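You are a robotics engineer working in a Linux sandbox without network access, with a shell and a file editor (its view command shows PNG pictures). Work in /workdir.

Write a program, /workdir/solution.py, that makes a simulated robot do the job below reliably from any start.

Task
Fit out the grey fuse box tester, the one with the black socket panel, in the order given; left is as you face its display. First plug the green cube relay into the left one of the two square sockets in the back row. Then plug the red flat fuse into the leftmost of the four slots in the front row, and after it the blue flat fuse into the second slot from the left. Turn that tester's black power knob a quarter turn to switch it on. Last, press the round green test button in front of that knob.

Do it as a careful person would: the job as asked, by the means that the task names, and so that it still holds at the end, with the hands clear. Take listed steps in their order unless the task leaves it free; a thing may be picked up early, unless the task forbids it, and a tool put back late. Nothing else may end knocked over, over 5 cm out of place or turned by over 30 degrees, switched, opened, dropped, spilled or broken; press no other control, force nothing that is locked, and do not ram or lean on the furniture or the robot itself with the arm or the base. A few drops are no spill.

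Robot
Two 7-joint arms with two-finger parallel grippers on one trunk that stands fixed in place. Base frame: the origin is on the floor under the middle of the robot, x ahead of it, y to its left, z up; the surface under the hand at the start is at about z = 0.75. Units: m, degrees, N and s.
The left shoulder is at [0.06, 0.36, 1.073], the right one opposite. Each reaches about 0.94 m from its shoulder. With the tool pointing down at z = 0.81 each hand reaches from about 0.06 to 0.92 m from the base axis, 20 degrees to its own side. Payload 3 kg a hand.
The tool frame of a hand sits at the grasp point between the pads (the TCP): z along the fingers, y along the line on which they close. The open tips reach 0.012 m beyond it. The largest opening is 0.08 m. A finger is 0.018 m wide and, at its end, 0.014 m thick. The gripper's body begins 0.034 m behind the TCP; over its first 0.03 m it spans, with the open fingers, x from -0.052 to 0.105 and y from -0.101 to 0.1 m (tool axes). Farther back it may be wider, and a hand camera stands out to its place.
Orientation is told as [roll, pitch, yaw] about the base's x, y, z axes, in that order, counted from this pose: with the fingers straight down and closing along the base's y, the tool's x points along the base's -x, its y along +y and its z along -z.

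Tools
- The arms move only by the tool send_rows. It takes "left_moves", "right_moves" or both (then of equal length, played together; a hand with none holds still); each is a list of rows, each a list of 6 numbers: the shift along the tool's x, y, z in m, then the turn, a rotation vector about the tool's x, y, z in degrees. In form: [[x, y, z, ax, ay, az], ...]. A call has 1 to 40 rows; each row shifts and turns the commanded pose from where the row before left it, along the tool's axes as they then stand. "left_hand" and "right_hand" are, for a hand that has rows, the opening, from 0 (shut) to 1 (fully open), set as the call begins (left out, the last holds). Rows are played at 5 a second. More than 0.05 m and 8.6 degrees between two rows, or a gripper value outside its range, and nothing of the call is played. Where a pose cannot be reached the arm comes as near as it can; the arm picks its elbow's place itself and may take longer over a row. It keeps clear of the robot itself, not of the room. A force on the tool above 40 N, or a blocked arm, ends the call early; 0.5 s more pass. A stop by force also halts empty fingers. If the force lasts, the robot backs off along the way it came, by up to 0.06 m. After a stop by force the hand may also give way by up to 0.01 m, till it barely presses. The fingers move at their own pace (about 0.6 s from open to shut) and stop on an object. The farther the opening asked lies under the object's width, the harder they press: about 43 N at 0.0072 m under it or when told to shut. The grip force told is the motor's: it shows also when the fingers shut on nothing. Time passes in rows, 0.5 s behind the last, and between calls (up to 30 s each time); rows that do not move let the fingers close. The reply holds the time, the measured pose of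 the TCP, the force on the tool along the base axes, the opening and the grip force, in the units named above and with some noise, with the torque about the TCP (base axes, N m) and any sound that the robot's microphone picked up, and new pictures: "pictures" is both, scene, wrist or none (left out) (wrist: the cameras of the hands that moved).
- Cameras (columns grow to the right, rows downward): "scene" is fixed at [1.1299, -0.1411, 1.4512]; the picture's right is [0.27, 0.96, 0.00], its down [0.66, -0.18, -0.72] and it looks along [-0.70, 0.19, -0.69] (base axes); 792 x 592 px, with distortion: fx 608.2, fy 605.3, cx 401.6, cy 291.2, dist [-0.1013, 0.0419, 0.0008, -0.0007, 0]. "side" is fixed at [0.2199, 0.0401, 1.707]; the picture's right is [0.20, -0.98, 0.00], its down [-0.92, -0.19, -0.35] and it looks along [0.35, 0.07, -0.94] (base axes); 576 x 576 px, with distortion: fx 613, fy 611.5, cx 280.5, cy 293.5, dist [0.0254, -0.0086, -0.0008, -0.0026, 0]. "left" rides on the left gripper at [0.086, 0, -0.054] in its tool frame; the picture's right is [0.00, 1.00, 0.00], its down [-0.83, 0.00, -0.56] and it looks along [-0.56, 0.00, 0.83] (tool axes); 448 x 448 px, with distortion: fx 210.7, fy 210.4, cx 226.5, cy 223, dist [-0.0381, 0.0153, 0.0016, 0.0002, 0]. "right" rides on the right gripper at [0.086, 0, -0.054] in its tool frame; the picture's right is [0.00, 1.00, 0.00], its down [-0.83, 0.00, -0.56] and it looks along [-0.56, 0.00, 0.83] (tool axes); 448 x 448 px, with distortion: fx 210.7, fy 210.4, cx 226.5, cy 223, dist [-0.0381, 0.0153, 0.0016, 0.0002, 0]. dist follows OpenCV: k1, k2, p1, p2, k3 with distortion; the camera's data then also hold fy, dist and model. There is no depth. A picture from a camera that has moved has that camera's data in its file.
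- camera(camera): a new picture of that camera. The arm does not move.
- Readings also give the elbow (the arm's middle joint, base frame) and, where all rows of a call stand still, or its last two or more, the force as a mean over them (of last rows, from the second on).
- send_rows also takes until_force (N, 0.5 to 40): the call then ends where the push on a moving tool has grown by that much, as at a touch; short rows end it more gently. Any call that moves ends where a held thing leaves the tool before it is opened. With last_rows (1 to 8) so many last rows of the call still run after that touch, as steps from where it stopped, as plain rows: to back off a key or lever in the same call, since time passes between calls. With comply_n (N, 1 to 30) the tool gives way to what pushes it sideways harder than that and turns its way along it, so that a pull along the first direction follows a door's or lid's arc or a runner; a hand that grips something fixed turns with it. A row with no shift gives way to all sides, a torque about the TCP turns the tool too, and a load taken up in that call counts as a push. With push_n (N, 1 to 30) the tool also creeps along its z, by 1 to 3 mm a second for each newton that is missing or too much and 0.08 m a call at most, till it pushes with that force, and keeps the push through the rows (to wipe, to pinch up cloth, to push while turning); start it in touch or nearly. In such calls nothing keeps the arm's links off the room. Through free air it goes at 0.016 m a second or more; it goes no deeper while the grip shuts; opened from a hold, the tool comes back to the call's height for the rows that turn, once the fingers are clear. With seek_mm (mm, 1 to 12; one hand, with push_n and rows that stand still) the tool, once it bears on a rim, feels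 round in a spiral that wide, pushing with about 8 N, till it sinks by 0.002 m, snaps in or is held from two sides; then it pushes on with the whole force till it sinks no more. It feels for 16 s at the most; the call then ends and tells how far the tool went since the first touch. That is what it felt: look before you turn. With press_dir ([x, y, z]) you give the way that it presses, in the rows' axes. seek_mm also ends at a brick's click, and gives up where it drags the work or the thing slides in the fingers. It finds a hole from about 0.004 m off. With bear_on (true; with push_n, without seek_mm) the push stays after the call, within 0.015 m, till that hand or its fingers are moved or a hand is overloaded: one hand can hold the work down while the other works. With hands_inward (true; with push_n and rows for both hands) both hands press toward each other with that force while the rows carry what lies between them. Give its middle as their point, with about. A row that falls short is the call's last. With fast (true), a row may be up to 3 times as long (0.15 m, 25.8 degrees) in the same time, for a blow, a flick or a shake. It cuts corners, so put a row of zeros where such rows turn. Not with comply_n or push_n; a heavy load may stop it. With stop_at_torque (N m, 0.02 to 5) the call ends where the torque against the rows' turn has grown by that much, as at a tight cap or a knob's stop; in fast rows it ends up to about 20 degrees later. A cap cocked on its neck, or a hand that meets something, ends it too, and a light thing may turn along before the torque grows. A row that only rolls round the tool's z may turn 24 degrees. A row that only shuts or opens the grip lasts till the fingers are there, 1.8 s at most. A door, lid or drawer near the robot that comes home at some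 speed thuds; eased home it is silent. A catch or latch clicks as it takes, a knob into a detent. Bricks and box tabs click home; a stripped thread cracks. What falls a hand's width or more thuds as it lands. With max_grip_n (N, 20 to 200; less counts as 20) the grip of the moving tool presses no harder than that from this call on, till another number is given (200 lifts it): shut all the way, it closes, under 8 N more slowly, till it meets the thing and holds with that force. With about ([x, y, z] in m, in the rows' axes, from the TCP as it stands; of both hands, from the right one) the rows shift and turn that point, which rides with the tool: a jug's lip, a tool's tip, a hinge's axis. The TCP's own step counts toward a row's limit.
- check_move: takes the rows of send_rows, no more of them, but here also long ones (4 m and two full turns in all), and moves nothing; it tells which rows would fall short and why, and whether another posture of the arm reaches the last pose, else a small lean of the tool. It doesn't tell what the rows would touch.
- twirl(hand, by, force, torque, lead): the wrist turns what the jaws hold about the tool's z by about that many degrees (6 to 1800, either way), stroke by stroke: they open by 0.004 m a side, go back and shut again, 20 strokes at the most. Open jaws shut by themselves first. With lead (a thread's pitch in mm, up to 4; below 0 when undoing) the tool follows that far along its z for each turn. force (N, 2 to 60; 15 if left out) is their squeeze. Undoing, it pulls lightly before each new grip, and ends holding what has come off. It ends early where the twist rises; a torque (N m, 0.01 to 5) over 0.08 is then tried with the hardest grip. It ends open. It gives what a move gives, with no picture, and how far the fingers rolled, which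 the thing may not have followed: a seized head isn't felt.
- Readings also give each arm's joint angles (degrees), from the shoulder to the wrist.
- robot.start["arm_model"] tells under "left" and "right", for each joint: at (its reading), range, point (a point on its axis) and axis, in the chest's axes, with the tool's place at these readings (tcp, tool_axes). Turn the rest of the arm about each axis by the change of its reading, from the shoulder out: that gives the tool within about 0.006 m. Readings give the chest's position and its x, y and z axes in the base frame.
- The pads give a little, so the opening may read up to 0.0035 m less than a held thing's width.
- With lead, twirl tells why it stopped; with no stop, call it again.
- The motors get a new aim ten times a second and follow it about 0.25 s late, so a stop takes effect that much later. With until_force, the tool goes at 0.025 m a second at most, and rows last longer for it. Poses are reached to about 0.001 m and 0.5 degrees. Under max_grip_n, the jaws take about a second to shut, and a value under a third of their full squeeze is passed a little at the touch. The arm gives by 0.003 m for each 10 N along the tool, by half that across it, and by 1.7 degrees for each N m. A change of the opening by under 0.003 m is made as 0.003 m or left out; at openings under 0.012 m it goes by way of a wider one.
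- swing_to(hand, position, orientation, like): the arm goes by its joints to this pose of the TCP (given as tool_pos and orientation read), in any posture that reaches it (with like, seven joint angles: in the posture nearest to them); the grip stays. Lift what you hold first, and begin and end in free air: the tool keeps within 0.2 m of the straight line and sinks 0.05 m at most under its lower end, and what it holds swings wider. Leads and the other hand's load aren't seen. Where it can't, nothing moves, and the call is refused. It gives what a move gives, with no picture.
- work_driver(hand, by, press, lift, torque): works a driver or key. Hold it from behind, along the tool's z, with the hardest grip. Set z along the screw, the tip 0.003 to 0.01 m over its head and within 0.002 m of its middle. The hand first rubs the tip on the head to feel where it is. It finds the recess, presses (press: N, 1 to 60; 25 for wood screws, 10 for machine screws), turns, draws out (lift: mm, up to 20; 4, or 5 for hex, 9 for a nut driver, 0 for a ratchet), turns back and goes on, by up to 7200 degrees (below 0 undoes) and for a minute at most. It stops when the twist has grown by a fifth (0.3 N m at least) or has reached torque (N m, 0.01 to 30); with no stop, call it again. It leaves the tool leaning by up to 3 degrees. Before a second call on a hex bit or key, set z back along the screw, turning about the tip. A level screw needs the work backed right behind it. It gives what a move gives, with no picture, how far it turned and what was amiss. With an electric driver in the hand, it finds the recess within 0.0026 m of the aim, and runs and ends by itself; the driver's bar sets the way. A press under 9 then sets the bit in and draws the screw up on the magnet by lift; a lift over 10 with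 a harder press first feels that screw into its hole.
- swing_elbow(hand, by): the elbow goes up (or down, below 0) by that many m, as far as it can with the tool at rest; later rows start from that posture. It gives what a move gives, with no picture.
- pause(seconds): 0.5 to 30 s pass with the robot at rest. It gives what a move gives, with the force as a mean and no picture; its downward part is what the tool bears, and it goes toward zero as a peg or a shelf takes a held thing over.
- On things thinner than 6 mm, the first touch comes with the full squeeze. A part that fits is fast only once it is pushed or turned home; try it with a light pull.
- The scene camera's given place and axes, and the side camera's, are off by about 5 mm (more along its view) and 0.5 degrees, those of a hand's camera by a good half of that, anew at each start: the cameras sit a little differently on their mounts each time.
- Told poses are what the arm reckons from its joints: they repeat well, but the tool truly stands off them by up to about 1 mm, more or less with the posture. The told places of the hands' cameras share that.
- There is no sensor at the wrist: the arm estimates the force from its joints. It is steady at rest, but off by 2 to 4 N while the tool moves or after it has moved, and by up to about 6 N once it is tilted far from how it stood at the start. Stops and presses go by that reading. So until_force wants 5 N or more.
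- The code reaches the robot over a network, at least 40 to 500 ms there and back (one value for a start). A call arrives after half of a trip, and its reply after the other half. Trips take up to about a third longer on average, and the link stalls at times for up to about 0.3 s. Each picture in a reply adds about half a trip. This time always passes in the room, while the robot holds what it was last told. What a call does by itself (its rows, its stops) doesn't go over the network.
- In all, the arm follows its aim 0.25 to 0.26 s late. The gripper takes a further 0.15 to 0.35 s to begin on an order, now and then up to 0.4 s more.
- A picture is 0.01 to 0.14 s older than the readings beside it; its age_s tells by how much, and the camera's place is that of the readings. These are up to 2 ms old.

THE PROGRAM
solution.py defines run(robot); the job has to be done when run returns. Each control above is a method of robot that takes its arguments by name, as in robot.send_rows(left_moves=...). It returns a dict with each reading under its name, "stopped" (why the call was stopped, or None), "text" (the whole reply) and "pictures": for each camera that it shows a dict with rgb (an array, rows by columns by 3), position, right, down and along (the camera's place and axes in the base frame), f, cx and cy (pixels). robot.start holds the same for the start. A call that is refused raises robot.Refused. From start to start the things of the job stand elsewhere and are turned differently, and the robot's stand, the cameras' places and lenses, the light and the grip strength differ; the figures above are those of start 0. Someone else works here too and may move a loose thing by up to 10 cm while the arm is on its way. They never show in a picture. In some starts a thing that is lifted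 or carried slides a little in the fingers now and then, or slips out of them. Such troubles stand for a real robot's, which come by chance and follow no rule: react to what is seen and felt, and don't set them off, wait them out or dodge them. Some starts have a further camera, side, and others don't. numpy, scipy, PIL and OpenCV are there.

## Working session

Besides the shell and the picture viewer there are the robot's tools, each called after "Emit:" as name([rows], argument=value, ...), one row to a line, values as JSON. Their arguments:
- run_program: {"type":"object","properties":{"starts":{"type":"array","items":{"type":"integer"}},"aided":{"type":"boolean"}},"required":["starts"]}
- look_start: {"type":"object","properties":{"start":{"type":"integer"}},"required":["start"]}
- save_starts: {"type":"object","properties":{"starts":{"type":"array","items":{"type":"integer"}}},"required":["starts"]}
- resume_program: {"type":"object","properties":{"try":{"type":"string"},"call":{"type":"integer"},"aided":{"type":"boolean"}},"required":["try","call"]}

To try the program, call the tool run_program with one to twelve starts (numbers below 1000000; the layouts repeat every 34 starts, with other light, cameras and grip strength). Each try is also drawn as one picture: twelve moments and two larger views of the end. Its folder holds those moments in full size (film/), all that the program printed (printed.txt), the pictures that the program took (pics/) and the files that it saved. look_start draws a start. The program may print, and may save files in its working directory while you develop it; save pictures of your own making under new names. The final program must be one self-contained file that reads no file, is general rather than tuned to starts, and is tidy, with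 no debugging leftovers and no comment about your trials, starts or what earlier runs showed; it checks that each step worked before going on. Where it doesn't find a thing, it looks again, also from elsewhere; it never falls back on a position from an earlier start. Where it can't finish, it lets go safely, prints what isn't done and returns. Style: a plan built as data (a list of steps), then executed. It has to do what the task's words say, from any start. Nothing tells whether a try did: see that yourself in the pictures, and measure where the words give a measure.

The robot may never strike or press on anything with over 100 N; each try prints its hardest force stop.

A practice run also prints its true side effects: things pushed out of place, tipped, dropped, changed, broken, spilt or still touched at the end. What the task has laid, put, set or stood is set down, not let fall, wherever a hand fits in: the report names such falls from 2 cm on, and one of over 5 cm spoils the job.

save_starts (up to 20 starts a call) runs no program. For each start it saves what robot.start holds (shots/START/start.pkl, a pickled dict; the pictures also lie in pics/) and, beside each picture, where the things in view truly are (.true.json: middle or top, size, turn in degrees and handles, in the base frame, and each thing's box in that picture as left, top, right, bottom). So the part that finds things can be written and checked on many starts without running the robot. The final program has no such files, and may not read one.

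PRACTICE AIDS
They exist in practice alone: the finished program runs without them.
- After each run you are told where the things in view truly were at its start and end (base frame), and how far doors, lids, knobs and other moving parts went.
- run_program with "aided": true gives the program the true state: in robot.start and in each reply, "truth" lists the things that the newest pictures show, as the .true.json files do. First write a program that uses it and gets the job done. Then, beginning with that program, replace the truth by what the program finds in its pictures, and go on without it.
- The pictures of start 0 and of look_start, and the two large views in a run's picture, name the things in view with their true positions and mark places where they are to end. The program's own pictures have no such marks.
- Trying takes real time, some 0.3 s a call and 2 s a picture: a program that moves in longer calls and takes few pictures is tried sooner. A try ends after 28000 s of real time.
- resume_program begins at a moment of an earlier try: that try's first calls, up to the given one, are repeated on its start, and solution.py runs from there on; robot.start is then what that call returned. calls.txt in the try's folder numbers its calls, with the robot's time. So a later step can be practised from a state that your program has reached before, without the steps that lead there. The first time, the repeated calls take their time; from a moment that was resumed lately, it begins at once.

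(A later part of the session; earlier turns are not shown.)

```bash
cd /workdir; cat > summ.py <<'E'
import pickle,json,glob,sys
import numpy as np
for s in range(40):
    st=pickle.load(open(f'shots/{s}/start.pkl','rb'))
    th={}
    for f in glob.glob(f'shots/{s}/pics/*.true.json'):
        for t in json.load(open(f))['things']:
            key=(t['name'],tuple(t.get('centre',t.get('top'))))
            th[key]=t
    print('== start',s,list(st['pictures']),'L',st['left_tool_pos'],st['left_orientation'],'R',st['right_tool_pos'],st['right_orientation'],'chest',st['chest position'], 'scene',st['pictures']['scene']['position'])
    for k,t in sorted(th.items()):
        if 'wire' in k[0]: continue
        print('   ',k[0],k[1],t.get('size'),t.get('yaw'),t.get('tilt'),t.get('now',''),t.get('shut_open',''))
E
python3 summ.py | head -230
```

```text
== start 0 ['scene', 'right', 'left', 'side'] L [0.5964, 0.2977, 1.1295] [0.0, 0.0, 0.0] R [0.6494, -0.2438, 1.1013] [0.0, 0.0, 0.0] chest [0.0, -0.0, 1.0731] scene [ 1.1299 -0.1411  1.4512]
    cube relay (0.53, 0.324, 0.768) [0.028, 0.028, 0.036] 135.0 0  
    cube relay (0.901, -0.241, 0.768) [0.028, 0.028, 0.036] -179.0 0  
    flat-pin fuse (0.5, -0.037, 0.754) [0.029, 0.009, 0.034] -180.0 90  
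    flat-pin fuse (0.5, 0.083, 0.754) [0.029, 0.009, 0.034] -180.0 90  
    flat-pin fuse (0.755, -0.298, 0.754) [0.029, 0.009, 0.034] -103.0 90  
    flat-pin fuse (0.755, -0.236, 0.754) [0.029, 0.009, 0.034] -74.0 90  
    flat-pin fuse (0.804, -0.288, 0.754) [0.029, 0.009, 0.034] -76.0 90  
    flat-pin fuse (0.805, -0.251, 0.754) [0.029, 0.009, 0.034] -106.0 90  
    fuse box tester fifteen-amp slot (0.695, 0.083, 0.79) [0.032, 0.012] -90.0 None  
    fuse box tester horn relay socket (0.772, 0.11, 0.79) [0.031, 0.031] -90.0 None  
    fuse box tester power switch (0.79, -0.115, 0.793) None None None 0.0 [0.0, 90.0]
    fuse box tester ten-amp slot (0.695, 0.138, 0.79) [0.032, 0.012] -90.0 None  
    fuse box tester test button (0.695, -0.115, 0.786) None None None -0.0 [0.0, 0.005]
== start 1 ['scene', 'right', 'left', 'side'] L [0.6506, 0.2214, 1.135] [0.0, 0.0, -0.1] R [0.5462, -0.2261, 1.0681] [0.0, 0.0, 0.0] chest [0.0, -0.0001, 1.0729] scene [ 0.9294 -0.4365  1.4938]
    cube relay (0.747, 0.165, 0.768) [0.028, 0.028, 0.036] -177.0 0  
    flat-pin fuse (0.5, -0.087, 0.754) [0.029, 0.009, 0.034] 180.0 90  
    flat-pin fuse (0.5, 0.033, 0.754) [0.029, 0.009, 0.034] 180.0 90  
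    flat-pin fuse (0.754, -0.348, 0.754) [0.029, 0.009, 0.034] -104.0 90  
    flat-pin fuse (0.755, -0.286, 0.754) [0.029, 0.009, 0.034] -74.0 90  
    flat-pin fuse (0.804, -0.338, 0.754) [0.029, 0.009, 0.034] -76.0 90  
    flat-pin fuse (0.805, -0.302, 0.754) [0.029, 0.009, 0.034] -106.0 90  
    fuse box tester fifteen-amp slot (0.695, 0.033, 0.79) [0.032, 0.012] -90.0 None  
    fuse box tester horn relay socket (0.772, 0.06, 0.79) [0.031, 0.031] -90.0 None  
    fuse box tester power switch (0.79, -0.165, 0.793) None None None 0.0 [0.0, 90.0]
    fuse box tester ten-amp slot (0.695, 0.088, 0.79) [0.032, 0.012] -90.0 None  
    fuse box tester test button (0.695, -0.165, 0.786) None None None -0.0 [0.0, 0.005]
== start 2 ['scene', 'right', 'left', 'side'] L [0.5492, 0.2994, 1.0671] [0.0, 0.0, 0.0] R [0.4953, -0.1834, 1.1066] [0.0, 0.1, 0.0] chest [-0.0001, 0.0, 1.0729] scene [ 0.8885 -0.2138  1.6027]
    continuity tester test button (0.645, 0.585, 0.791) None None None -0.0 [0.0, 0.005]
    cube relay (0.6, 0.385, 0.768) [0.028, 0.028, 0.036] -176.0 0  
    flat-pin fuse (0.45, -0.037, 0.754) [0.029, 0.009, 0.034] -180.0 90  
    flat-pin fuse (0.45, 0.083, 0.754) [0.029, 0.009, 0.034] -180.0 90  
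    flat-pin fuse (0.705, -0.298, 0.754) [0.029, 0.009, 0.034] -103.0 90  
    flat-pin fuse (0.705, -0.236, 0.754) [0.029, 0.009, 0.034] -74.0 90  
    fuse box tester fifteen-amp contact (0.645, 0.083, 0.791) None None None -0.0 [0.0, 0.002]
    fuse box tester fifteen-amp slot (0.645, 0.083, 0.79) [0.032, 0.012] -90.0 None  
    fuse box tester horn relay socket (0.722, 0.11, 0.79) [0.031, 0.031] -90.0 None  
    fuse box tester power switch (0.74, -0.115, 0.793) None None None 0.0 [0.0, 90.0]
    fuse box tester ten-amp contact (0.645, 0.138, 0.791) None None None -0.0 [0.0, 0.002]
    fuse box tester ten-amp slot (0.645, 0.138, 0.79) [0.032, 0.012] -90.0 None  
    fuse box tester test button (0.645, -0.115, 0.786) None None None -0.0 [0.0, 0.005]
    fuse box tester thirty-amp contact (0.645, -0.027, 0.791) None None None -0.0 [0.0, 0.002]
    fuse box tester twenty-amp contact (0.645, 0.028, 0.791) None None None -0.0 [0.0, 0.002]
== start 3 ['scene', 'right', 'left', 'side'] L [0.5891, 0.1721, 1.112] [0.0, 0.0, -0.1] R [0.5755, -0.3197, 1.1276] [0.0, 0.0, -0.1] chest [-0.0, -0.0001, 1.073] scene [0.1254 0.5416 1.3552]
    cube relay (0.52, 0.214, 0.768) [0.028, 0.028, 0.036] -69.0 0  
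    flat-pin fuse (0.45, -0.087, 0.754) [0.029, 0.009, 0.034] 180.0 90  
    flat-pin fuse (0.45, 0.033, 0.754) [0.029, 0.009, 0.034] 180.0 90  
    flat-pin fuse (0.704, -0.348, 0.754) [0.029, 0.009, 0.034] -104.0 90  
    flat-pin fuse (0.705, -0.286, 0.754) [0.029, 0.009, 0.034] -74.0 90  
    flat-pin fuse (0.754, -0.338, 0.754) [0.029, 0.009, 0.034] -76.0 90  
    flat-pin fuse (0.755, -0.302, 0.754) [0.029, 0.009, 0.034] -106.0 90  
    fuse box tester fifteen-amp slot (0.645, 0.033, 0.79) [0.032, 0.012] -90.0 None  
    fuse box tester horn relay socket (0.722, 0.06, 0.79) [0.031, 0.031] -90.0 None  
    fuse box tester power switch (0.74, -0.165, 0.793) None None None 0.0 [0.0, 90.0]
    fuse box tester ten-amp slot (0.645, 0.088, 0.79) [0.032, 0.012] -90.0 None  
    fuse box tester test button (0.645, -0.165, 0.786) None None None -0.0 [0.0, 0.005]
== start 4 ['scene', 'right', 'left', 'side'] L [0.5394, 0.1346, 1.1047] [0.0, 0.0, 0.0] R [0.521, -0.2062, 1.1458] [0.0, 0.0, -0.1] chest [0.0001, -0.0001, 1.0729] scene [ 1.1134 -0.2477  1.9177]
    cube relay (0.735, 0.166, 0.768) [0.028, 0.028, 0.036] -114.0 0  
    flat-pin fuse (0.45, -0.087, 0.754) [0.029, 0.009, 0.034] -180.0 90  
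    flat-pin fuse (0.45, 0.033, 0.754) [0.029, 0.009, 0.034] -180.0 90  
    flat-pin fuse (0.705, -0.286, 0.754) [0.029, 0.009, 0.034] -74.0 90  
    fuse box tester fifteen-amp slot (0.645, 0.033, 0.79) [0.032, 0.012] -90.0 None  
    fuse box tester horn relay socket (0.722, 0.06, 0.79) [0.031, 0.031] -90.0 None  
    fuse box tester power switch (0.74, -0.165, 0.793) None None None 0.0 [0.0, 90.0]
    fuse box tester ten-amp slot (0.645, 0.088, 0.79) [0.032, 0.012] -90.0 None  
    fuse box tester test button (0.645, -0.165, 0.786) None None None -0.0 [0.0, 0.005]
== start 5 ['scene', 'right', 'left', 'side'] L [0.4956, 0.1801, 1.0935] [0.0, 0.0, 0.0] R [0.5945, -0.1988, 1.0773] [0.0, 0.2, 0.1] chest [-0.0001, -0.0, 1.073] scene [ 1.0483 -0.2243  1.444 ]
    cube relay (0.636, 0.29, 0.768) [0.028, 0.028, 0.036] 146.0 0  
    flat-pin fuse (0.45, -0.037, 0.754) [0.029, 0.009, 0.034] -180.0 90  
    flat-pin fuse (0.45, 0.083, 0.754) [0.029, 0.009, 0.034] -180.0 90  
    flat-pin fuse (0.705, -0.298, 0.754) [0.029, 0.009, 0.034] -103.0 90  
    flat-pin fuse (0.705, -0.236, 0.754) [0.029, 0.009, 0.034] -74.0 90  
    flat-pin fuse (0.755, -0.251, 0.754) [0.029, 0.009, 0.034] -106.0 90  
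    fuse box tester fifteen-amp contact (0.645, 0.083, 0.791) None None None -0.0 [0.0, 0.002]
    fuse box tester fifteen-amp slot (0.645, 0.083, 0.79) [0.032, 0.012] -90.0 None  
    fuse box tester horn relay socket (0.722, 0.11, 0.79) [0.031, 0.031] -90.0 None  
    fuse box tester power switch (0.74, -0.115, 0.793) None None None 0.0 [0.0, 90.0]
    fuse box tester ten-amp contact (0.645, 0.138, 0.791) None None None -0.0 [0.0, 0.002]
    fuse box tester ten-amp slot (0.645, 0.138, 0.79) [0.032, 0.012] -90.0 None  
    fuse box tester test button (0.645, -0.115, 0.786) None None None -0.0 [0.0, 0.005]
    fuse box tester thirty-amp contact (0.645, -0.027, 0.791) None None None -0.0 [0.0, 0.002]
    fuse box tester twenty-amp contact (0.645, 0.028, 0.791) None None None -0.0 [0.0, 0.002]
== start 6 ['scene', 'right', 'left', 'side'] L [0.6552, 0.2394, 1.1479] [0.0, 0.1, 0.0] R [0.5583, -0.2079, 1.1143] [0.0, 0.0, 0.0] chest [-0.0, -0.0002, 1.073] scene [1.0377 0.3475 1.4404]
    cube relay (0.688, 0.222, 0.768) [0.028, 0.028, 0.036] 29.0 0  
    flat-pin fuse (0.45, -0.037, 0.754) [0.029, 0.009, 0.034] 180.0 90  
    flat-pin fuse (0.45, 0.083, 0.754) [0.029, 0.009, 0.034] 180.0 90  
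    flat-pin fuse (0.704, -0.298, 0.754) [0.029, 0.009, 0.034] -104.0 90  
    flat-pin fuse (0.705, -0.236, 0.754) [0.029, 0.009, 0.034] -74.0 90  
    flat-pin fuse (0.754, -0.288, 0.754) [0.029, 0.009, 0.034] -76.0 90  
    flat-pin fuse (0.755, -0.252, 0.754) [0.029, 0.009, 0.034] -106.0 90  
    fuse box tester fifteen-amp slot (0.645, 0.083, 0.79) [0.032, 0.012] -90.0 None  
    fuse box tester horn relay socket (0.722, 0.11, 0.79) [0.031, 0.031] -90.0 None  
    fuse box tester power switch (0.74, -0.115, 0.793) None None None 0.0 [0.0, 90.0]
    fuse box tester ten-amp slot (0.645, 0.138, 0.79) [0.032, 0.012] -90.0 None  
    fuse box tester test button (0.645, -0.115, 0.786) None None None -0.0 [0.0, 0.005]
== start 7 ['scene', 'right', 'left', 'side'] L [0.5427, 0.1643, 1.1346] [0.0, 0.0, -0.1] R [0.5474, -0.2488, 1.0785] [0.0, 0.0, 0.0] chest [0.0, -0.0001, 1.0728] scene [ 0.9962 -0.1547  1.5381]
    cube relay (0.611, 0.196, 0.768) [0.028, 0.028, 0.036] 100.0 0  
    cube relay (0.85, -0.292, 0.768) [0.028, 0.028, 0.036] -179.0 0  
    flat-pin fuse (0.45, -0.087, 0.754) [0.029, 0.009, 0.034] 180.0 90  
    flat-pin fuse (0.45, 0.033, 0.754) [0.029, 0.009, 0.034] 180.0 90  
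    flat-pin fuse (0.704, -0.348, 0.754) [0.029, 0.009, 0.034] -104.0 90  
    flat-pin fuse (0.705, -0.286, 0.754) [0.029, 0.009, 0.034] -74.0 90  
    flat-pin fuse (0.754, -0.338, 0.754) [0.029, 0.009, 0.034] -76.0 90  
    flat-pin fuse (0.755, -0.302, 0.754) [0.029, 0.009, 0.034] -106.0 90  
    fuse box tester fifteen-amp slot (0.645, 0.033, 0.79) [0.032, 0.012] -90.0 None  
    fuse box tester horn relay socket (0.722, 0.06, 0.79) [0.031, 0.031] -90.0 None  
    fuse box tester power switch (0.74, -0.165, 0.793) None None None 0.0 [0.0, 90.0]
    fuse box tester ten-amp slot (0.645, 0.088, 0.79) [0.032, 0.012] -90.0 None  
    fuse box tester test button (0.645, -0.165, 0.786) None None None -0.0 [0.0, 0.005]
== start 8 ['scene', 'right', 'left', 'side'] L [0.4961, 0.1908, 1.0692] [0.0, 0.0, 0.0] R [0.5519, -0.2777, 1.1447] [0.0, 0.0, 0.0] chest [0.0001, -0.0002, 1.0731] scene [ 1.1027 -0.2433  1.4778]
    cube relay (0.647, 0.101, 0.768) [0.028, 0.028, 0.036] -3.0 0  
    flat-pin fuse (0.5, -0.137, 0.754) [0.029, 0.009, 0.034] -180.0 90  
    flat-pin fuse (0.5, -0.017, 0.754) [0.029, 0.009, 0.034] -180.0 90  
    flat-pin fuse (0.755, -0.336, 0.754) [0.029, 0.009, 0.034] -74.0 90  
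    fuse box tester fifteen-amp slot (0.695, -0.017, 0.79) [0.032, 0.012] -90.0 None  
    fuse box tester horn relay socket (0.772, 0.01, 0.79) [0.031, 0.031] -90.0 None  
    fuse box tester power switch (0.79, -0.215, 0.793) None None None 0.0 [0.0, 90.0]
    fuse box tester ten-amp slot (0.695, 0.038, 0.79) [0.032, 0.012] -90.0 None  
    fuse box tester test button (0.695, -0.215, 0.786) None None None -0.0 [0.0, 0.005]
    fuse box tester thirty-amp contact (0.695, -0.127, 0.791) None None None -0.0 [0.0, 0.002]
== start 9 ['scene', 'right', 'left', 'side'] L [0.4778, 0.2565, 1.1205] [0.0, 0.0, 0.0] R [0.5973, -0.194, 1.1072] [0.0, 0.0, 0.0] chest [-0.0001, -0.0, 1.0728] scene [ 0.3934 -0.5981  1.4511]
    cube relay (0.43, 0.225, 0.768) [0.028, 0.028, 0.036] 6.0 0  
    flat-pin fuse (0.45, -0.037, 0.754) [0.029, 0.009, 0.034] -180.0 90  
    flat-pin fuse (0.45, 0.083, 0.754) [0.029, 0.009, 0.034] -180.0 90  
    flat-pin fuse (0.705, -0.298, 0.754) [0.029, 0.009, 0.034] -103.0 90  
    flat-pin fuse (0.705, -0.236, 0.754) [0.029, 0.009, 0.034] -74.0 90  
    flat-pin fuse (0.754, -0.288, 0.754) [0.029, 0.009, 0.034] -76.0 90  
    flat-pin fuse (0.755, -0.251, 0.754) [0.029, 0.009, 0.034] -106.0 90  
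    fuse box tester fifteen-amp slot (0.645, 0.083, 0.79) [0.032, 0.012] -90.0 None  
    fuse box tester horn relay socket (0.722, 0.11, 0.79) [0.031, 0.031] -90.0 None  
    fuse box tester power switch (0.74, -0.115, 0.793) None None None 0.0 [0.0, 90.0]
    fuse box tester ten-amp contact (0.645, 0.138, 0.791) None None None -0.0 [0.0, 0.002]
    fuse box tester ten-amp slot (0.645, 0.138, 0.79) [0.032, 0.012] -90.0 None  
    fuse box tester test button (0.645, -0.115, 0.786) None None None -0.0 [0.0, 0.005]
    fuse box tester thirty-amp contact (0.645, -0.027, 0.791) None None None -0.0 [0.0, 0.002]
    fuse box tester twenty-amp contact (0.645, 0.028, 0.791) None None None -0.0 [0.0, 0.002]
== start 10 ['scene', 'right', 'left', 'side'] L [0.6205, 0.102, 1.0997] [0.0, 0.1, -0.2] R [0.4959, -0.2703, 1.085] [0.0, 0.0, 0.0] chest [-0.0, 0.0001, 1.0731] scene [0.8876 0.0159 1.5947]
    cube relay (0.61, 0.101, 0.768) [0.028, 0.028, 0.036] 126.0 0  
    flat-pin fuse (0.4, -0.137, 0.754) [0.029, 0.009, 0.034] 180.0 90  
    flat-pin fuse (0.4, -0.017, 0.754) [0.029, 0.009, 0.034] 180.0 90  
    flat-pin fuse (0.654, -0.398, 0.754) [0.029, 0.009, 0.034] -104.0 90  
    flat-pin fuse (0.655, -0.336, 0.754) [0.029, 0.009, 0.034] -74.0 90  
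    flat-pin fuse (0.705, -0.352, 0.754) [0.029, 0.009, 0.034] -106.0 90  
    fuse box tester fifteen-amp contact (0.595, -0.017, 0.791) None None None -0.0 [0.0, 0.002]
    fuse box tester fifteen-amp slot (0.595, -0.017, 0.79) [0.032, 0.012] -90.0 None  
    fuse box tester horn relay socket (0.672, 0.01, 0.79) [0.031, 0.031] -90.0 None  
    fuse box tester power switch (0.69, -0.215, 0.793) None None None 0.0 [0.0, 90.0]
    fuse box tester ten-amp contact (0.595, 0.038, 0.791) None None None -0.0 [0.0, 0.002]
    fuse box tester ten-amp slot (0.595, 0.038, 0.79) [0.032, 0.012] -90.0 None  
    fuse box tester test button (0.595, -0.215, 0.786) None None None -0.0 [0.0, 0.005]
    fuse box tester thirty-amp contact (0.595, -0.127, 0.791) None None None -0.0 [0.0, 0.002]
    fuse box tester twenty-amp contact (0.595, -0.072, 0.791) None None None -0.0 [0.0, 0.002]
== start 11 ['scene', 'right', 'left', 'side'] L [0.5346, 0.1147, 1.1464] [0.0, 0.1, 0.0] R [0.5147, -0.3318, 1.0929] [0.0, 0.0, 0.0] chest [-0.0, 0.0001, 1.073] scene [ 0.8587 -0.4103  1.5906]
    cube relay (0.604, 0.137, 0.768) [0.028, 0.028, 0.036] -133.0 0  
    flat-pin fuse (0.5, -0.137, 0.754) [0.029, 0.009, 0.034] -180.0 90  
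    flat-pin fuse (0.5, -0.017, 0.754) [0.029, 0.009, 0.034] -180.0 90  
    flat-pin fuse (0.755, -0.398, 0.754) [0.029, 0.009, 0.034] -103.0 90  
    flat-pin fuse (0.755, -0.336, 0.754) [0.029, 0.009, 0.034] -74.0 90  
    fuse box tester fifteen-amp slot (0.695, -0.017, 0.79) [0.032, 0.012] -90.0 None  
    fuse box tester horn relay socket (0.772, 0.01, 0.79) [0.031, 0.031] -90.0 None  
    fuse box tester power switch (0.79, -0.215, 0.793) None None None 0.0 [0.0, 90.0]
    fuse box tester ten-amp slot (0.695, 0.038, 0.79) [0.032, 0.012] -90.0 None  
    fuse box tester test button (0.695, -0.215, 0.786) None None None -0.0 [0.0, 0.005]
    fuse box tester thirty-amp contact (0.695, -0.127, 0.791) None None None -0.0 [0.0, 0.002]
== start 12 ['scene', 'right', 'left', 'side'] L [0.5089, 0.1005, 1.0999] [0.0, 0.0, 0.1] R [0.4925, -0.2294, 1.0563] [0.0, 0.0, 0.0] chest [0.0, 0.0, 1.073] scene [1.0605 0.4167 1.3872]
    cube relay (0.503, 0.227, 0.768) [0.028, 0.028, 0.036] 87.0 0  
    flat-pin fuse (0.45, -0.137, 0.754) [0.029, 0.009, 0.034] -180.0 90  
    flat-pin fuse (0.45, -0.017, 0.754) [0.029, 0.009, 0.034] -180.0 90  
    flat-pin fuse (0.705, -0.398, 0.754) [0.029, 0.009, 0.034] -103.0 90  
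    flat-pin fuse (0.705, -0.336, 0.754) [0.029, 0.009, 0.034] -74.0 90  
    flat-pin fuse (0.755, -0.351, 0.754) [0.029, 0.009, 0.034] -106.0 90  
    fuse box tester fifteen-amp contact (0.645, -0.017, 0.791) None None None -0.0 [0.0, 0.002]
    fuse box tester fifteen-amp slot (0.645, -0.017, 0.79) [0.032, 0.012] -90.0 None  
    fuse box tester horn relay socket (0.722, 0.01, 0.79) [0.031, 0.031] -90.0 None  
    fuse box tester power switch (0.74, -0.215, 0.793) None None None 0.0 [0.0, 90.0]
    fuse box tester ten-amp contact (0.645, 0.038, 0.791) None None None -0.0 [0.0, 0.002]
    fuse box tester ten-amp slot (0.645, 0.038, 0.79) [0.032, 0.012] -90.0 None  
    fuse box tester test button (0.645, -0.215, 0.786) None None None -0.0 [0.0, 0.005]
    fuse box tester thirty-amp contact (0.645, -0.127, 0.791) None None None -0.0 [0.0, 0.002]
    fuse box tester twenty-amp contact (0.645, -0.072, 0.791) None None None -0.0 [0.0, 0.002]
== start 13 ['scene', 'right', 'left', 'side'] L [0.6132, 0.26, 1.121] [0.0, 0.0, 0.0] R [0.5966, -0.286, 1.0655] [0.0, 0.0, 0.1] chest [-0.0, 0.0001, 1.0729] scene [ 1.0011 -0.0168  1.5889]
    cube relay (0.474, 0.194, 0.768) [0.028, 0.028, 0.036] -74.0 0  
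    cube relay (0.901, -0.3, 0.768) [0.028, 0.028, 0.036] -174.0 0  
    flat-pin fuse (0.5, -0.037, 0.754) [0.029, 0.009, 0.034] -180.0 90  
    flat-pin fuse (0.5, 0.083, 0.754) [0.029, 0.009, 0.034] -180.0 90  
    flat-pin fuse (0.755, -0.298, 0.754) [0.029, 0.009, 0.034] -103.0 90  
    flat-pin fuse (0.755, -0.236, 0.754) [0.029, 0.009, 0.034] -74.0 90  
    flat-pin fuse (0.804, -0.288, 0.754) [0.029, 0.009, 0.034] -76.0 90  
    flat-pin fuse (0.805, -0.251, 0.754) [0.029, 0.009, 0.034] -106.0 90  
    fuse box tester fifteen-amp slot (0.695, 0.083, 0.79) [0.032, 0.012] -90.0 None  
    fuse box tester horn relay socket (0.772, 0.11, 0.79) [0.031, 0.031] -90.0 None  
    fuse box tester power switch (0.79, -0.115, 0.793) None None None 0.0 [0.0, 90.0]
    fuse box tester ten-amp slot (0.695, 0.138, 0.79) [0.032, 0.012] -90.0 None  
    fuse box tester test button (0.695, -0.115, 0.786) None None None -0.0 [0.0, 0.005]
== start 14 ['scene', 'right', 'left', 'side'] L [0.5706, 0.2204, 1.0836] [0.0, -0.1, 0.1] R [0.5901, -0.285, 1.0616] [0.0, 0.0, 0.0] chest [0.0001, 0.0, 1.073] scene [0.1368 0.6012 1.454 ]
    cube relay (0.62, 0.304, 0.768) [0.028, 0.028, 0.036] 151.0 0  
    flat-pin fuse (0.45, -0.087, 0.754) [0.029, 0.009, 0.034] -180.0 90  
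    flat-pin fuse (0.45, 0.033, 0.754) [0.029, 0.009, 0.034] -180.0 90  
    flat-pin fuse (0.705, -0.348, 0.754) [0.029, 0.009, 0.034] -103.0 90  
    flat-pin fuse (0.705, -0.286, 0.754) [0.029, 0.009, 0.034] -74.0 90  
    flat-pin fuse (0.754, -0.338, 0.754) [0.029, 0.009, 0.034] -76.0 90  
    flat-pin fuse (0.755, -0.301, 0.754) [0.029, 0.009, 0.034] -106.0 90  
    fuse box tester fifteen-amp contact (0.645, 0.033, 0.791) None None None -0.0 [0.0, 0.002]
    fuse box tester fifteen-amp slot (0.645, 0.033, 0.79) [0.032, 0.012] -90.0 None  
    fuse box tester horn relay socket (0.722, 0.06, 0.79) [0.031, 0.031] -90.0 None  
    fuse box tester power switch (0.74, -0.165, 0.793) None None None 0.0 [0.0, 90.0]
    fuse box tester ten-amp contact (0.645, 0.088, 0.791) None None None -0.0 [0.0, 0.002]
    fuse box tester ten-amp slot (0.645, 0.088, 0.79) [0.032, 0.012] -90.0 None  
    fuse box tester test button (0.645, -0.165, 0.786) None None None -0.0 [0.0, 0.005]
    fuse box tester thirty-amp contact (0.645, -0.077, 0.791) None None None -0.0 [0.0, 0.002]
== start 15 ['scene', 'right', 'left', 'side'] L [0.5765, 0.2021, 1.0646] [0.0, 0.0, 0.0] R [0.5643, -0.3188, 1.0665] [0.0, 0.0, 0.0] chest [-0.0002, 0.0002, 1.073] scene [ 0.9224 -0.429   1.5135]
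    cube relay (0.416, 0.153, 0.768) [0.028, 0.028, 0.036] -110.0 0  
    cube relay (0.851, -0.291, 0.768) [0.028, 0.028, 0.036] -179.0 0  
    flat-pin fuse (0.45, -0.087, 0.754) [0.029, 0.009, 0.034] -180.0 90  
    flat-pin fuse (0.45, 0.033, 0.754) [0.029, 0.009, 0.034] -180.0 90  
    flat-pin fuse (0.705, -0.348, 0.754) [0.029, 0.009, 0.034] -103.0 90  
    flat-pin fuse (0.705, -0.286, 0.754) [0.029, 0.009, 0.034] -74.0 90  
    flat-pin fuse (0.754, -0.338, 0.754) [0.029, 0.009, 0.034] -76.0 90  
    flat-pin fuse (0.755, -0.301, 0.754) [0.029, 0.009, 0.034] -106.0 90  
    fuse box tester fifteen-amp slot (0.645, 0.033, 0.79) [0.032, 0.012] -90.0 None  
    fuse box tester horn relay socket (0.722, 0.06, 0.79) [0.031, 0.031] -90.0 None  
    fuse box tester power switch (0.74, -0.165, 0.793) None None None 0.0 [0.0, 90.0]
    fuse box tester ten-amp slot (0.645, 0.088, 0.79) [0.032, 0.012] -90.0 None  
    fuse box tester test button (0.645, -0.165, 0.786) None None None -0.0 [0.0, 0.005]
== start 16 ['scene', 'right', 'left', 'side'] L [0.538, 0.208, 1.1284] [0.0, 0.0, 0.0] R [0.5191, -0.2576, 1.1335] [0.0, 0.0, 0.0] chest [0.0, -0.0002, 1.073] scene [ 0.7714 -0.4804  1.5993]
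    cube relay (0.745, 0.237, 0.768) [0.028, 0.028, 0.036] -70.0 0  
    flat-pin fuse (0.5, -0.037, 0.754) [0.029, 0.009, 0.034] -180.0 90  
    flat-pin fuse (0.5, 0.083, 0.754) [0.029, 0.009, 0.034] -180.0 90  
    flat-pin fuse (0.755, -0.236, 0.754) [0.029, 0.009, 0.034] -74.0 90  
    fuse box tester fifteen-amp contact (0.695, 0.083, 0.791) None None None -0.0 [0.0, 0.002]Traceback (most recent call last):
  File "/workdir/summ.py", line 10, in <module>
    print('== start',s,list(st['pictures']),'L',st['left_tool_pos'],st['left_orientation'],'R',st['right_tool_pos'],st['right_orientation'],'chest',st['chest position'], 'scene',st['pictures']['scene']['position'])
    ~~~~~^^^^^^^^^^^^^^^^^^^^^^^^^^^^^^^^^^^^^^^^^^^^^^^^^^^^^^^^^^^^^^^^^^^^^^^^^^^^^^^^^^^^^^^^^^^^^^^^^^^^^^^^^^^^^^^^^^^^^^^^^^^^^^^^^^^^^^^^^^^^^^^^^^^^^^^^^^^^^^^^^^^^^^^^^^^^^^^^^^^^^^^^^^^^^^^^^^^^^^^^^^^^^
BrokenPipeError: [Errno 32] Broken pipe
```

```bash
cd /workdir; cat > summ.py <<'E'
import pickle,json,glob,sys
import numpy as np
for s in range(40):
    st=pickle.load(open(f'shots/{s}/start.pkl','rb'))
    th={}
    for f in glob.glob(f'shots/{s}/pics/*.true.json'):
        for t in json.load(open(f))['things']:
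            key=(t['name'],tuple(t.get('centre',t.get('top'))))
            th[key]=t
    sock=[k[1] for k in th if 'horn relay socket' in k[0]][0]
    yaw=[th[k]['yaw'] for k in th if 'horn relay socket' in k[0]][0]
    rel=[(k[1][:2],th[k]['yaw']) for k in th if k[0]=='cube relay' and k[1][1]>-0.15]
    fu=[(k[1][:2],th[k]['yaw']) for k in th if k[0]=='flat-pin fuse' and k[1][0]<0.6]
    print(s,len(st['pictures']),'sock',sock,yaw,'rel',rel,'d',np.round(np.array(rel[0][0])-sock[:2],3) if rel else None,'fu',fu,'cam',np.round(st['pictures']['scene']['position'],2))
E
python3 summ.py; python3 - <<'E'
from PIL import Image
for cam in ['scene']:
  for b in range(2):
    W=Image.new('RGB',(528*3,395*3))
    for i in range(9):
        im=Image.open(f'/workdir/shots/{b*9+i}/pics/000_{cam}.png').resize((528,395))
        W.paste(im,((i%3)*528,(i//3)*395))
    W.save(f'/workdir/m_{cam}{b}.png')
E
```

```text
0 4 sock (0.772, 0.11, 0.79) -90.0 rel [((0.53, 0.324), 135.0)] d [-0.242  0.214] fu [((0.5, 0.083), -180.0), ((0.5, -0.037), -180.0)] cam [ 1.13 -0.14  1.45]
1 4 sock (0.772, 0.06, 0.79) -90.0 rel [((0.747, 0.165), -177.0)] d [-0.025  0.105] fu [((0.5, 0.033), 180.0), ((0.5, -0.087), 180.0)] cam [ 0.93 -0.44  1.49]
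2 4 sock (0.722, 0.11, 0.79) -90.0 rel [((0.6, 0.385), -176.0)] d [-0.122  0.275] fu [((0.45, 0.083), -180.0), ((0.45, -0.037), -180.0)] cam [ 0.89 -0.21  1.6 ]
3 4 sock (0.722, 0.06, 0.79) -90.0 rel [((0.52, 0.214), -69.0)] d [-0.202  0.154] fu [((0.45, 0.033), 180.0), ((0.45, -0.087), 180.0)] cam [0.13 0.54 1.36]
4 4 sock (0.722, 0.06, 0.79) -90.0 rel [((0.735, 0.166), -114.0)] d [0.013 0.106] fu [((0.45, 0.033), -180.0), ((0.45, -0.087), -180.0)] cam [ 1.11 -0.25  1.92]
5 4 sock (0.722, 0.11, 0.79) -90.0 rel [((0.636, 0.29), 146.0)] d [-0.086  0.18 ] fu [((0.45, 0.083), -180.0), ((0.45, -0.037), -180.0)] cam [ 1.05 -0.22  1.44]
6 4 sock (0.722, 0.11, 0.79) -90.0 rel [((0.688, 0.222), 29.0)] d [-0.034  0.112] fu [((0.45, 0.083), 180.0), ((0.45, -0.037), 180.0)] cam [1.04 0.35 1.44]
7 4 sock (0.722, 0.06, 0.79) -90.0 rel [((0.611, 0.196), 100.0)] d [-0.111  0.136] fu [((0.45, 0.033), 180.0), ((0.45, -0.087), 180.0)] cam [ 1.   -0.15  1.54]
8 4 sock (0.772, 0.01, 0.79) -90.0 rel [((0.647, 0.101), -3.0)] d [-0.125  0.091] fu [((0.5, -0.017), -180.0), ((0.5, -0.137), -180.0)] cam [ 1.1  -0.24  1.48]
9 4 sock (0.722, 0.11, 0.79) -90.0 rel [((0.43, 0.225), 6.0)] d [-0.292  0.115] fu [((0.45, 0.083), -180.0), ((0.45, -0.037), -180.0)] cam [ 0.39 -0.6   1.45]
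10 4 sock (0.672, 0.01, 0.79) -90.0 rel [((0.61, 0.101), 126.0)] d [-0.062  0.091] fu [((0.4, -0.017), 180.0), ((0.4, -0.137), 180.0)] cam [0.89 0.02 1.59]
11 4 sock (0.772, 0.01, 0.79) -90.0 rel [((0.604, 0.137), -133.0)] d [-0.168  0.127] fu [((0.5, -0.017), -180.0), ((0.5, -0.137), -180.0)] cam [ 0.86 -0.41  1.59]
12 4 sock (0.722, 0.01, 0.79) -90.0 rel [((0.503, 0.227), 87.0)] d [-0.219  0.217] fu [((0.45, -0.017), -180.0), ((0.45, -0.137), -180.0)] cam [1.06 0.42 1.39]
13 4 sock (0.772, 0.11, 0.79) -90.0 rel [((0.474, 0.194), -74.0)] d [-0.298  0.084] fu [((0.5, 0.083), -180.0), ((0.5, -0.037), -180.0)] cam [ 1.   -0.02  1.59]
14 4 sock (0.722, 0.06, 0.79) -90.0 rel [((0.62, 0.304), 151.0)] d [-0.102  0.244] fu [((0.45, 0.033), -180.0), ((0.45, -0.087), -180.0)] cam [0.14 0.6  1.45]
15 4 sock (0.722, 0.06, 0.79) -90.0 rel [((0.416, 0.153), -110.0)] d [-0.306  0.093] fu [((0.45, 0.033), -180.0), ((0.45, -0.087), -180.0)] cam [ 0.92 -0.43  1.51]
16 4 sock (0.772, 0.11, 0.79) -90.0 rel [((0.745, 0.237), -70.0)] d [-0.027  0.127] fu [((0.5, 0.083), -180.0), ((0.5, -0.037), -180.0)] cam [ 0.77 -0.48  1.6 ]
17 4 sock (0.672, 0.06, 0.79) -90.0 rel [((0.313, 0.15), -136.0)] d [-0.359  0.09 ] fu [((0.4, 0.033), -180.0), ((0.4, -0.087), -180.0)] cam [ 0.88 -0.37  1.52]
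18 4 sock (0.772, 0.11, 0.79) -90.0 rel [((0.704, 0.248), 33.0)] d [-0.068  0.138] fu [((0.5, 0.083), 180.0), ((0.5, -0.037), 180.0)] cam [ 1.01 -0.33  1.49]
19 4 sock (0.722, 0.06, 0.79) -90.0 rel [((0.367, 0.179), -156.0)] d [-0.355  0.119] fu [((0.45, 0.033), -180.0), ((0.45, -0.087), -180.0)] cam [ 0.12 -0.68  1.35]
20 4 sock (0.672, 0.11, 0.79) -90.0 rel [((0.358, 0.226), 54.0)] d [-0.314  0.116] fu [((0.4, 0.083), 180.0), ((0.4, -0.037), 180.0)] cam [ 1.   -0.    1.55]
21 4 sock (0.672, 0.11, 0.79) -90.0 rel [((0.463, 0.31), 68.0)] d [-0.209  0.2  ] fu [((0.4, 0.083), 180.0), ((0.4, -0.037), 180.0)] cam [ 0.9  -0.15  1.61]
22 4 sock (0.722, 0.06, 0.79) -90.0 rel [((0.449, 0.198), -29.0)] d [-0.273  0.138] fu [((0.45, 0.033), -180.0), ((0.45, -0.087), -180.0)] cam [ 0.93 -0.44  1.52]
23 4 sock (0.672, 0.01, 0.79) -90.0 rel [((0.397, 0.178), 146.0)] d [-0.275  0.168] fu [((0.4, -0.017), -180.0), ((0.4, -0.137), -180.0)] cam [ 1.04 -0.3   1.46]
24 4 sock (0.772, 0.01, 0.79) -90.0 rel [((0.61, 0.137), -86.0)] d [-0.162  0.127] fu [((0.5, -0.017), 180.0), ((0.5, -0.137), 180.0)] cam [ 1.02 -0.1   1.59]
25 4 sock (0.672, 0.11, 0.79) -90.0 rel [((0.414, 0.209), 28.0)] d [-0.258  0.099] fu [((0.4, 0.083), 180.0), ((0.4, -0.037), 180.0)] cam [ 1.03 -0.08  1.45]
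26 4 sock (0.722, 0.11, 0.79) -90.0 rel [((0.512, 0.248), 31.0)] d [-0.21   0.138] fu [((0.45, 0.083), -180.0), ((0.45, -0.037), -180.0)] cam [0.25 0.6  1.44]
27 4 sock (0.772, 0.06, 0.79) -90.0 rel [((0.577, 0.209), 158.0)] d [-0.195  0.149] fu [((0.5, 0.033), 180.0), ((0.5, -0.087), 180.0)] cam [ 0.25 -0.63  1.39]
28 4 sock (0.672, 0.01, 0.79) -90.0 rel [((0.463, 0.155), 5.0)] d [-0.209  0.145] fu [((0.4, -0.017), 180.0), ((0.4, -0.137), 180.0)] cam [0.21 0.55 1.43]
29 4 sock (0.722, 0.01, 0.79) -90.0 rel [((0.664, 0.203), -72.0)] d [-0.058  0.193] fu [((0.45, -0.017), 180.0), ((0.45, -0.137), 180.0)] cam [0.14 0.59 1.38]
30 4 sock (0.672, 0.06, 0.79) -90.0 rel [((0.658, 0.154), -166.0)] d [-0.014  0.094] fu [((0.4, 0.033), 180.0), ((0.4, -0.087), 180.0)] cam [1.2  0.02 1.83]
31 4 sock (0.722, 0.11, 0.79) -90.0 rel [((0.59, 0.248), -53.0)] d [-0.132  0.138] fu [((0.45, 0.083), 180.0), ((0.45, -0.037), 180.0)] cam [ 0.91 -0.41  1.45]
32 4 sock (0.672, 0.06, 0.79) -90.0 rel [((0.646, 0.223), -125.0)] d [-0.026  0.163] fu [((0.4, 0.033), -180.0), ((0.4, -0.087), -180.0)] cam [ 0.99 -0.26  1.54]
33 4 sock (0.722, 0.01, 0.79) -90.0 rel [((0.577, 0.106), 141.0)] d [-0.145  0.096] fu [((0.45, -0.017), -180.0), ((0.45, -0.137), -180.0)] cam [ 0.86 -0.63  1.36]
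34 4 sock (0.772, 0.11, 0.79) -90.0 rel [((0.53, 0.324), 135.0)] d [-0.242  0.214] fu [((0.5, 0.083), 180.0), ((0.5, -0.037), 180.0)] cam [0.96 0.51 1.47]
35 4 sock (0.772, 0.06, 0.79) -90.0 rel [((0.747, 0.165), -177.0)] d [-0.025  0.105] fu [((0.5, 0.033), 180.0), ((0.5, -0.087), 180.0)] cam [ 1.12 -0.07  1.5 ]
36 4 sock (0.722, 0.11, 0.79) -90.0 rel [((0.6, 0.385), -176.0)] d [-0.122  0.275] fu [((0.45, 0.083), 180.0), ((0.45, -0.037), 180.0)] cam [1.08 0.34 1.48]
37 4 sock (0.722, 0.06, 0.79) -90.0 rel [((0.52, 0.214), -69.0)] d [-0.202  0.154] fu [((0.45, 0.033), -180.0), ((0.45, -0.087), -180.0)] cam [0.92 0.5  1.41]
38 4 sock (0.722, 0.06, 0.79) -90.0 rel [((0.735, 0.166), -114.0)] d [0.013 0.106] fu [((0.45, 0.033), 180.0), ((0.45, -0.087), 180.0)] cam [ 1.12 -0.18  1.51]
39 4 sock (0.722, 0.11, 0.79) -90.0 rel [((0.636, 0.29), 146.0)] d [-0.086  0.18 ] fu [((0.45, 0.083), 180.0), ((0.45, -0.037), 180.0)] cam [ 0.96 -0.08  1.59]
```

View /workdir/m_scene0.png

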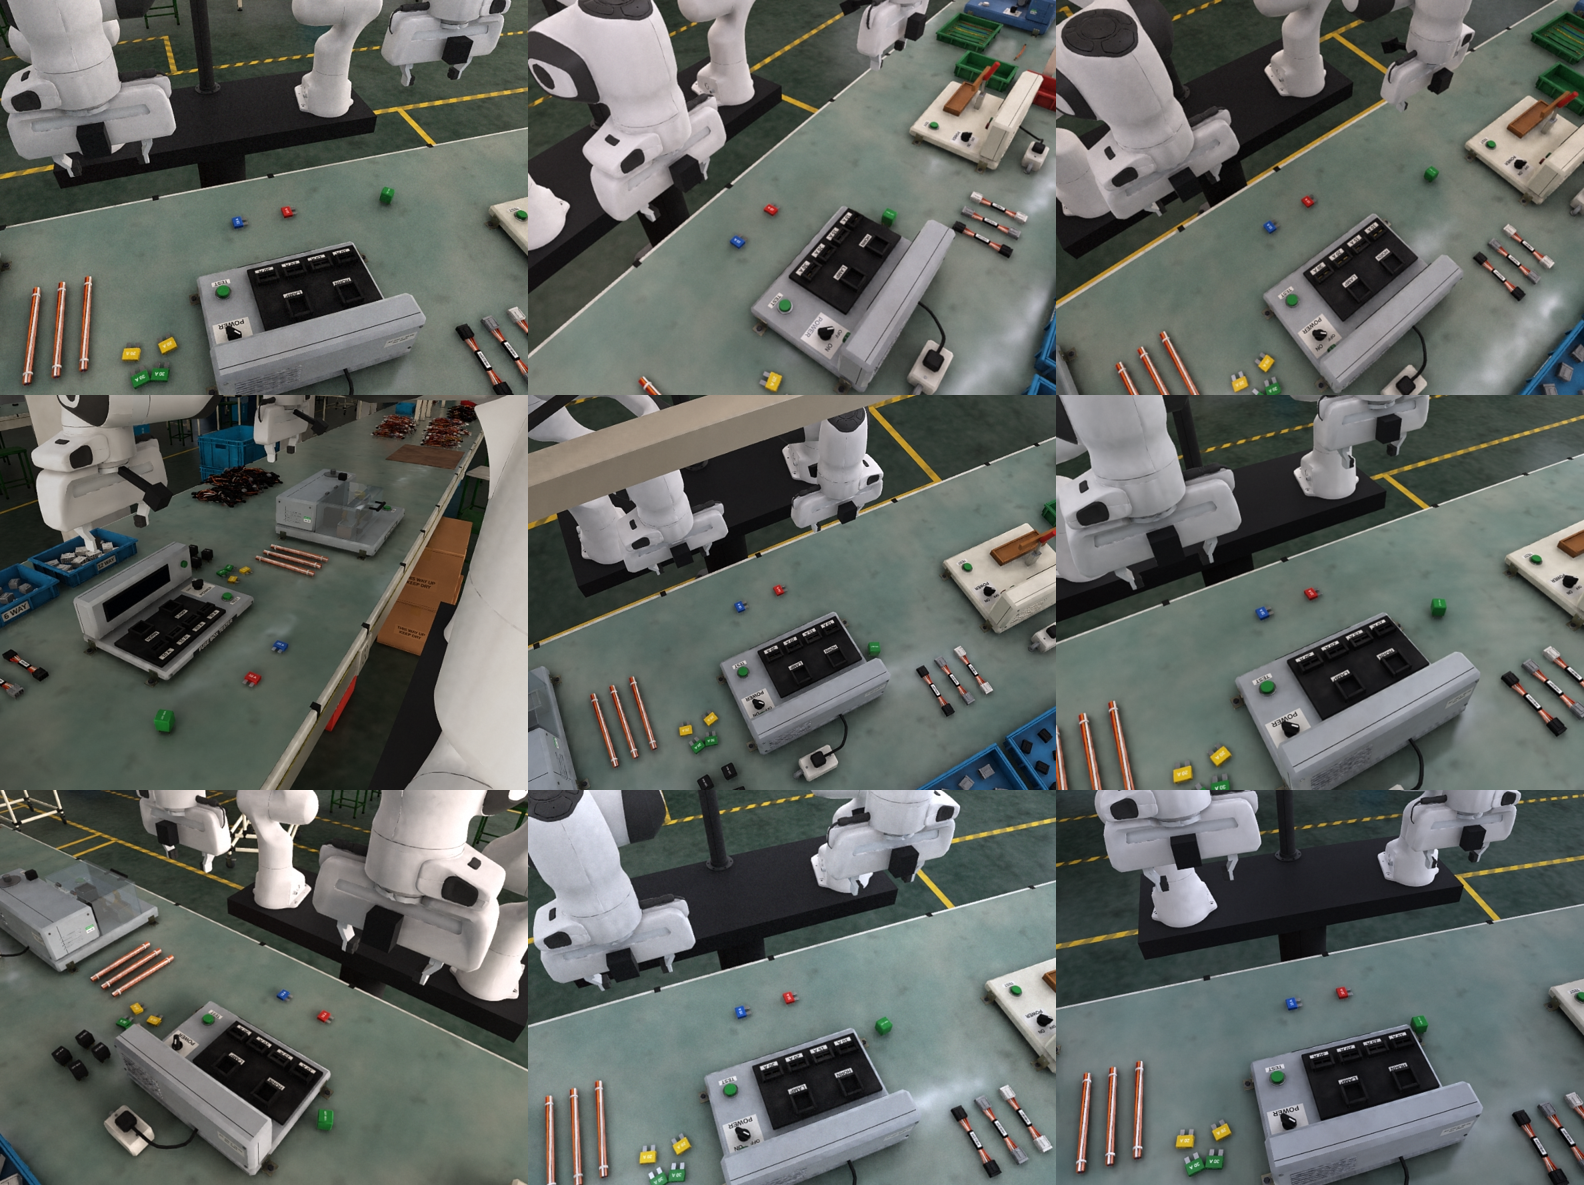

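```bash
cd /workdir; python3 - <<'E'
from PIL import Image
W=Image.new('RGB',(1600,1200))
W.paste(Image.open('shots/3/pics/000_scene.png').crop((90,200,450,520)).resize((800,711),Image.LANCZOS),(0,0))
W.paste(Image.open('shots/0/pics/000_side.png').crop((130,60,560,380)).resize((800,595),Image.LANCZOS),(800,0))
W.paste(Image.open('shots/7/pics/000_scene.png').crop((240,280,620,580)).resize((760,600),Image.LANCZOS),(800,600))
W.paste(Image.open('shots/6/pics/000_scene.png').crop((160,280,530,540)).resize((690,485),Image.LANCZOS),(0,711))
W.save('m.png')
E
```

```text
(no output)
```

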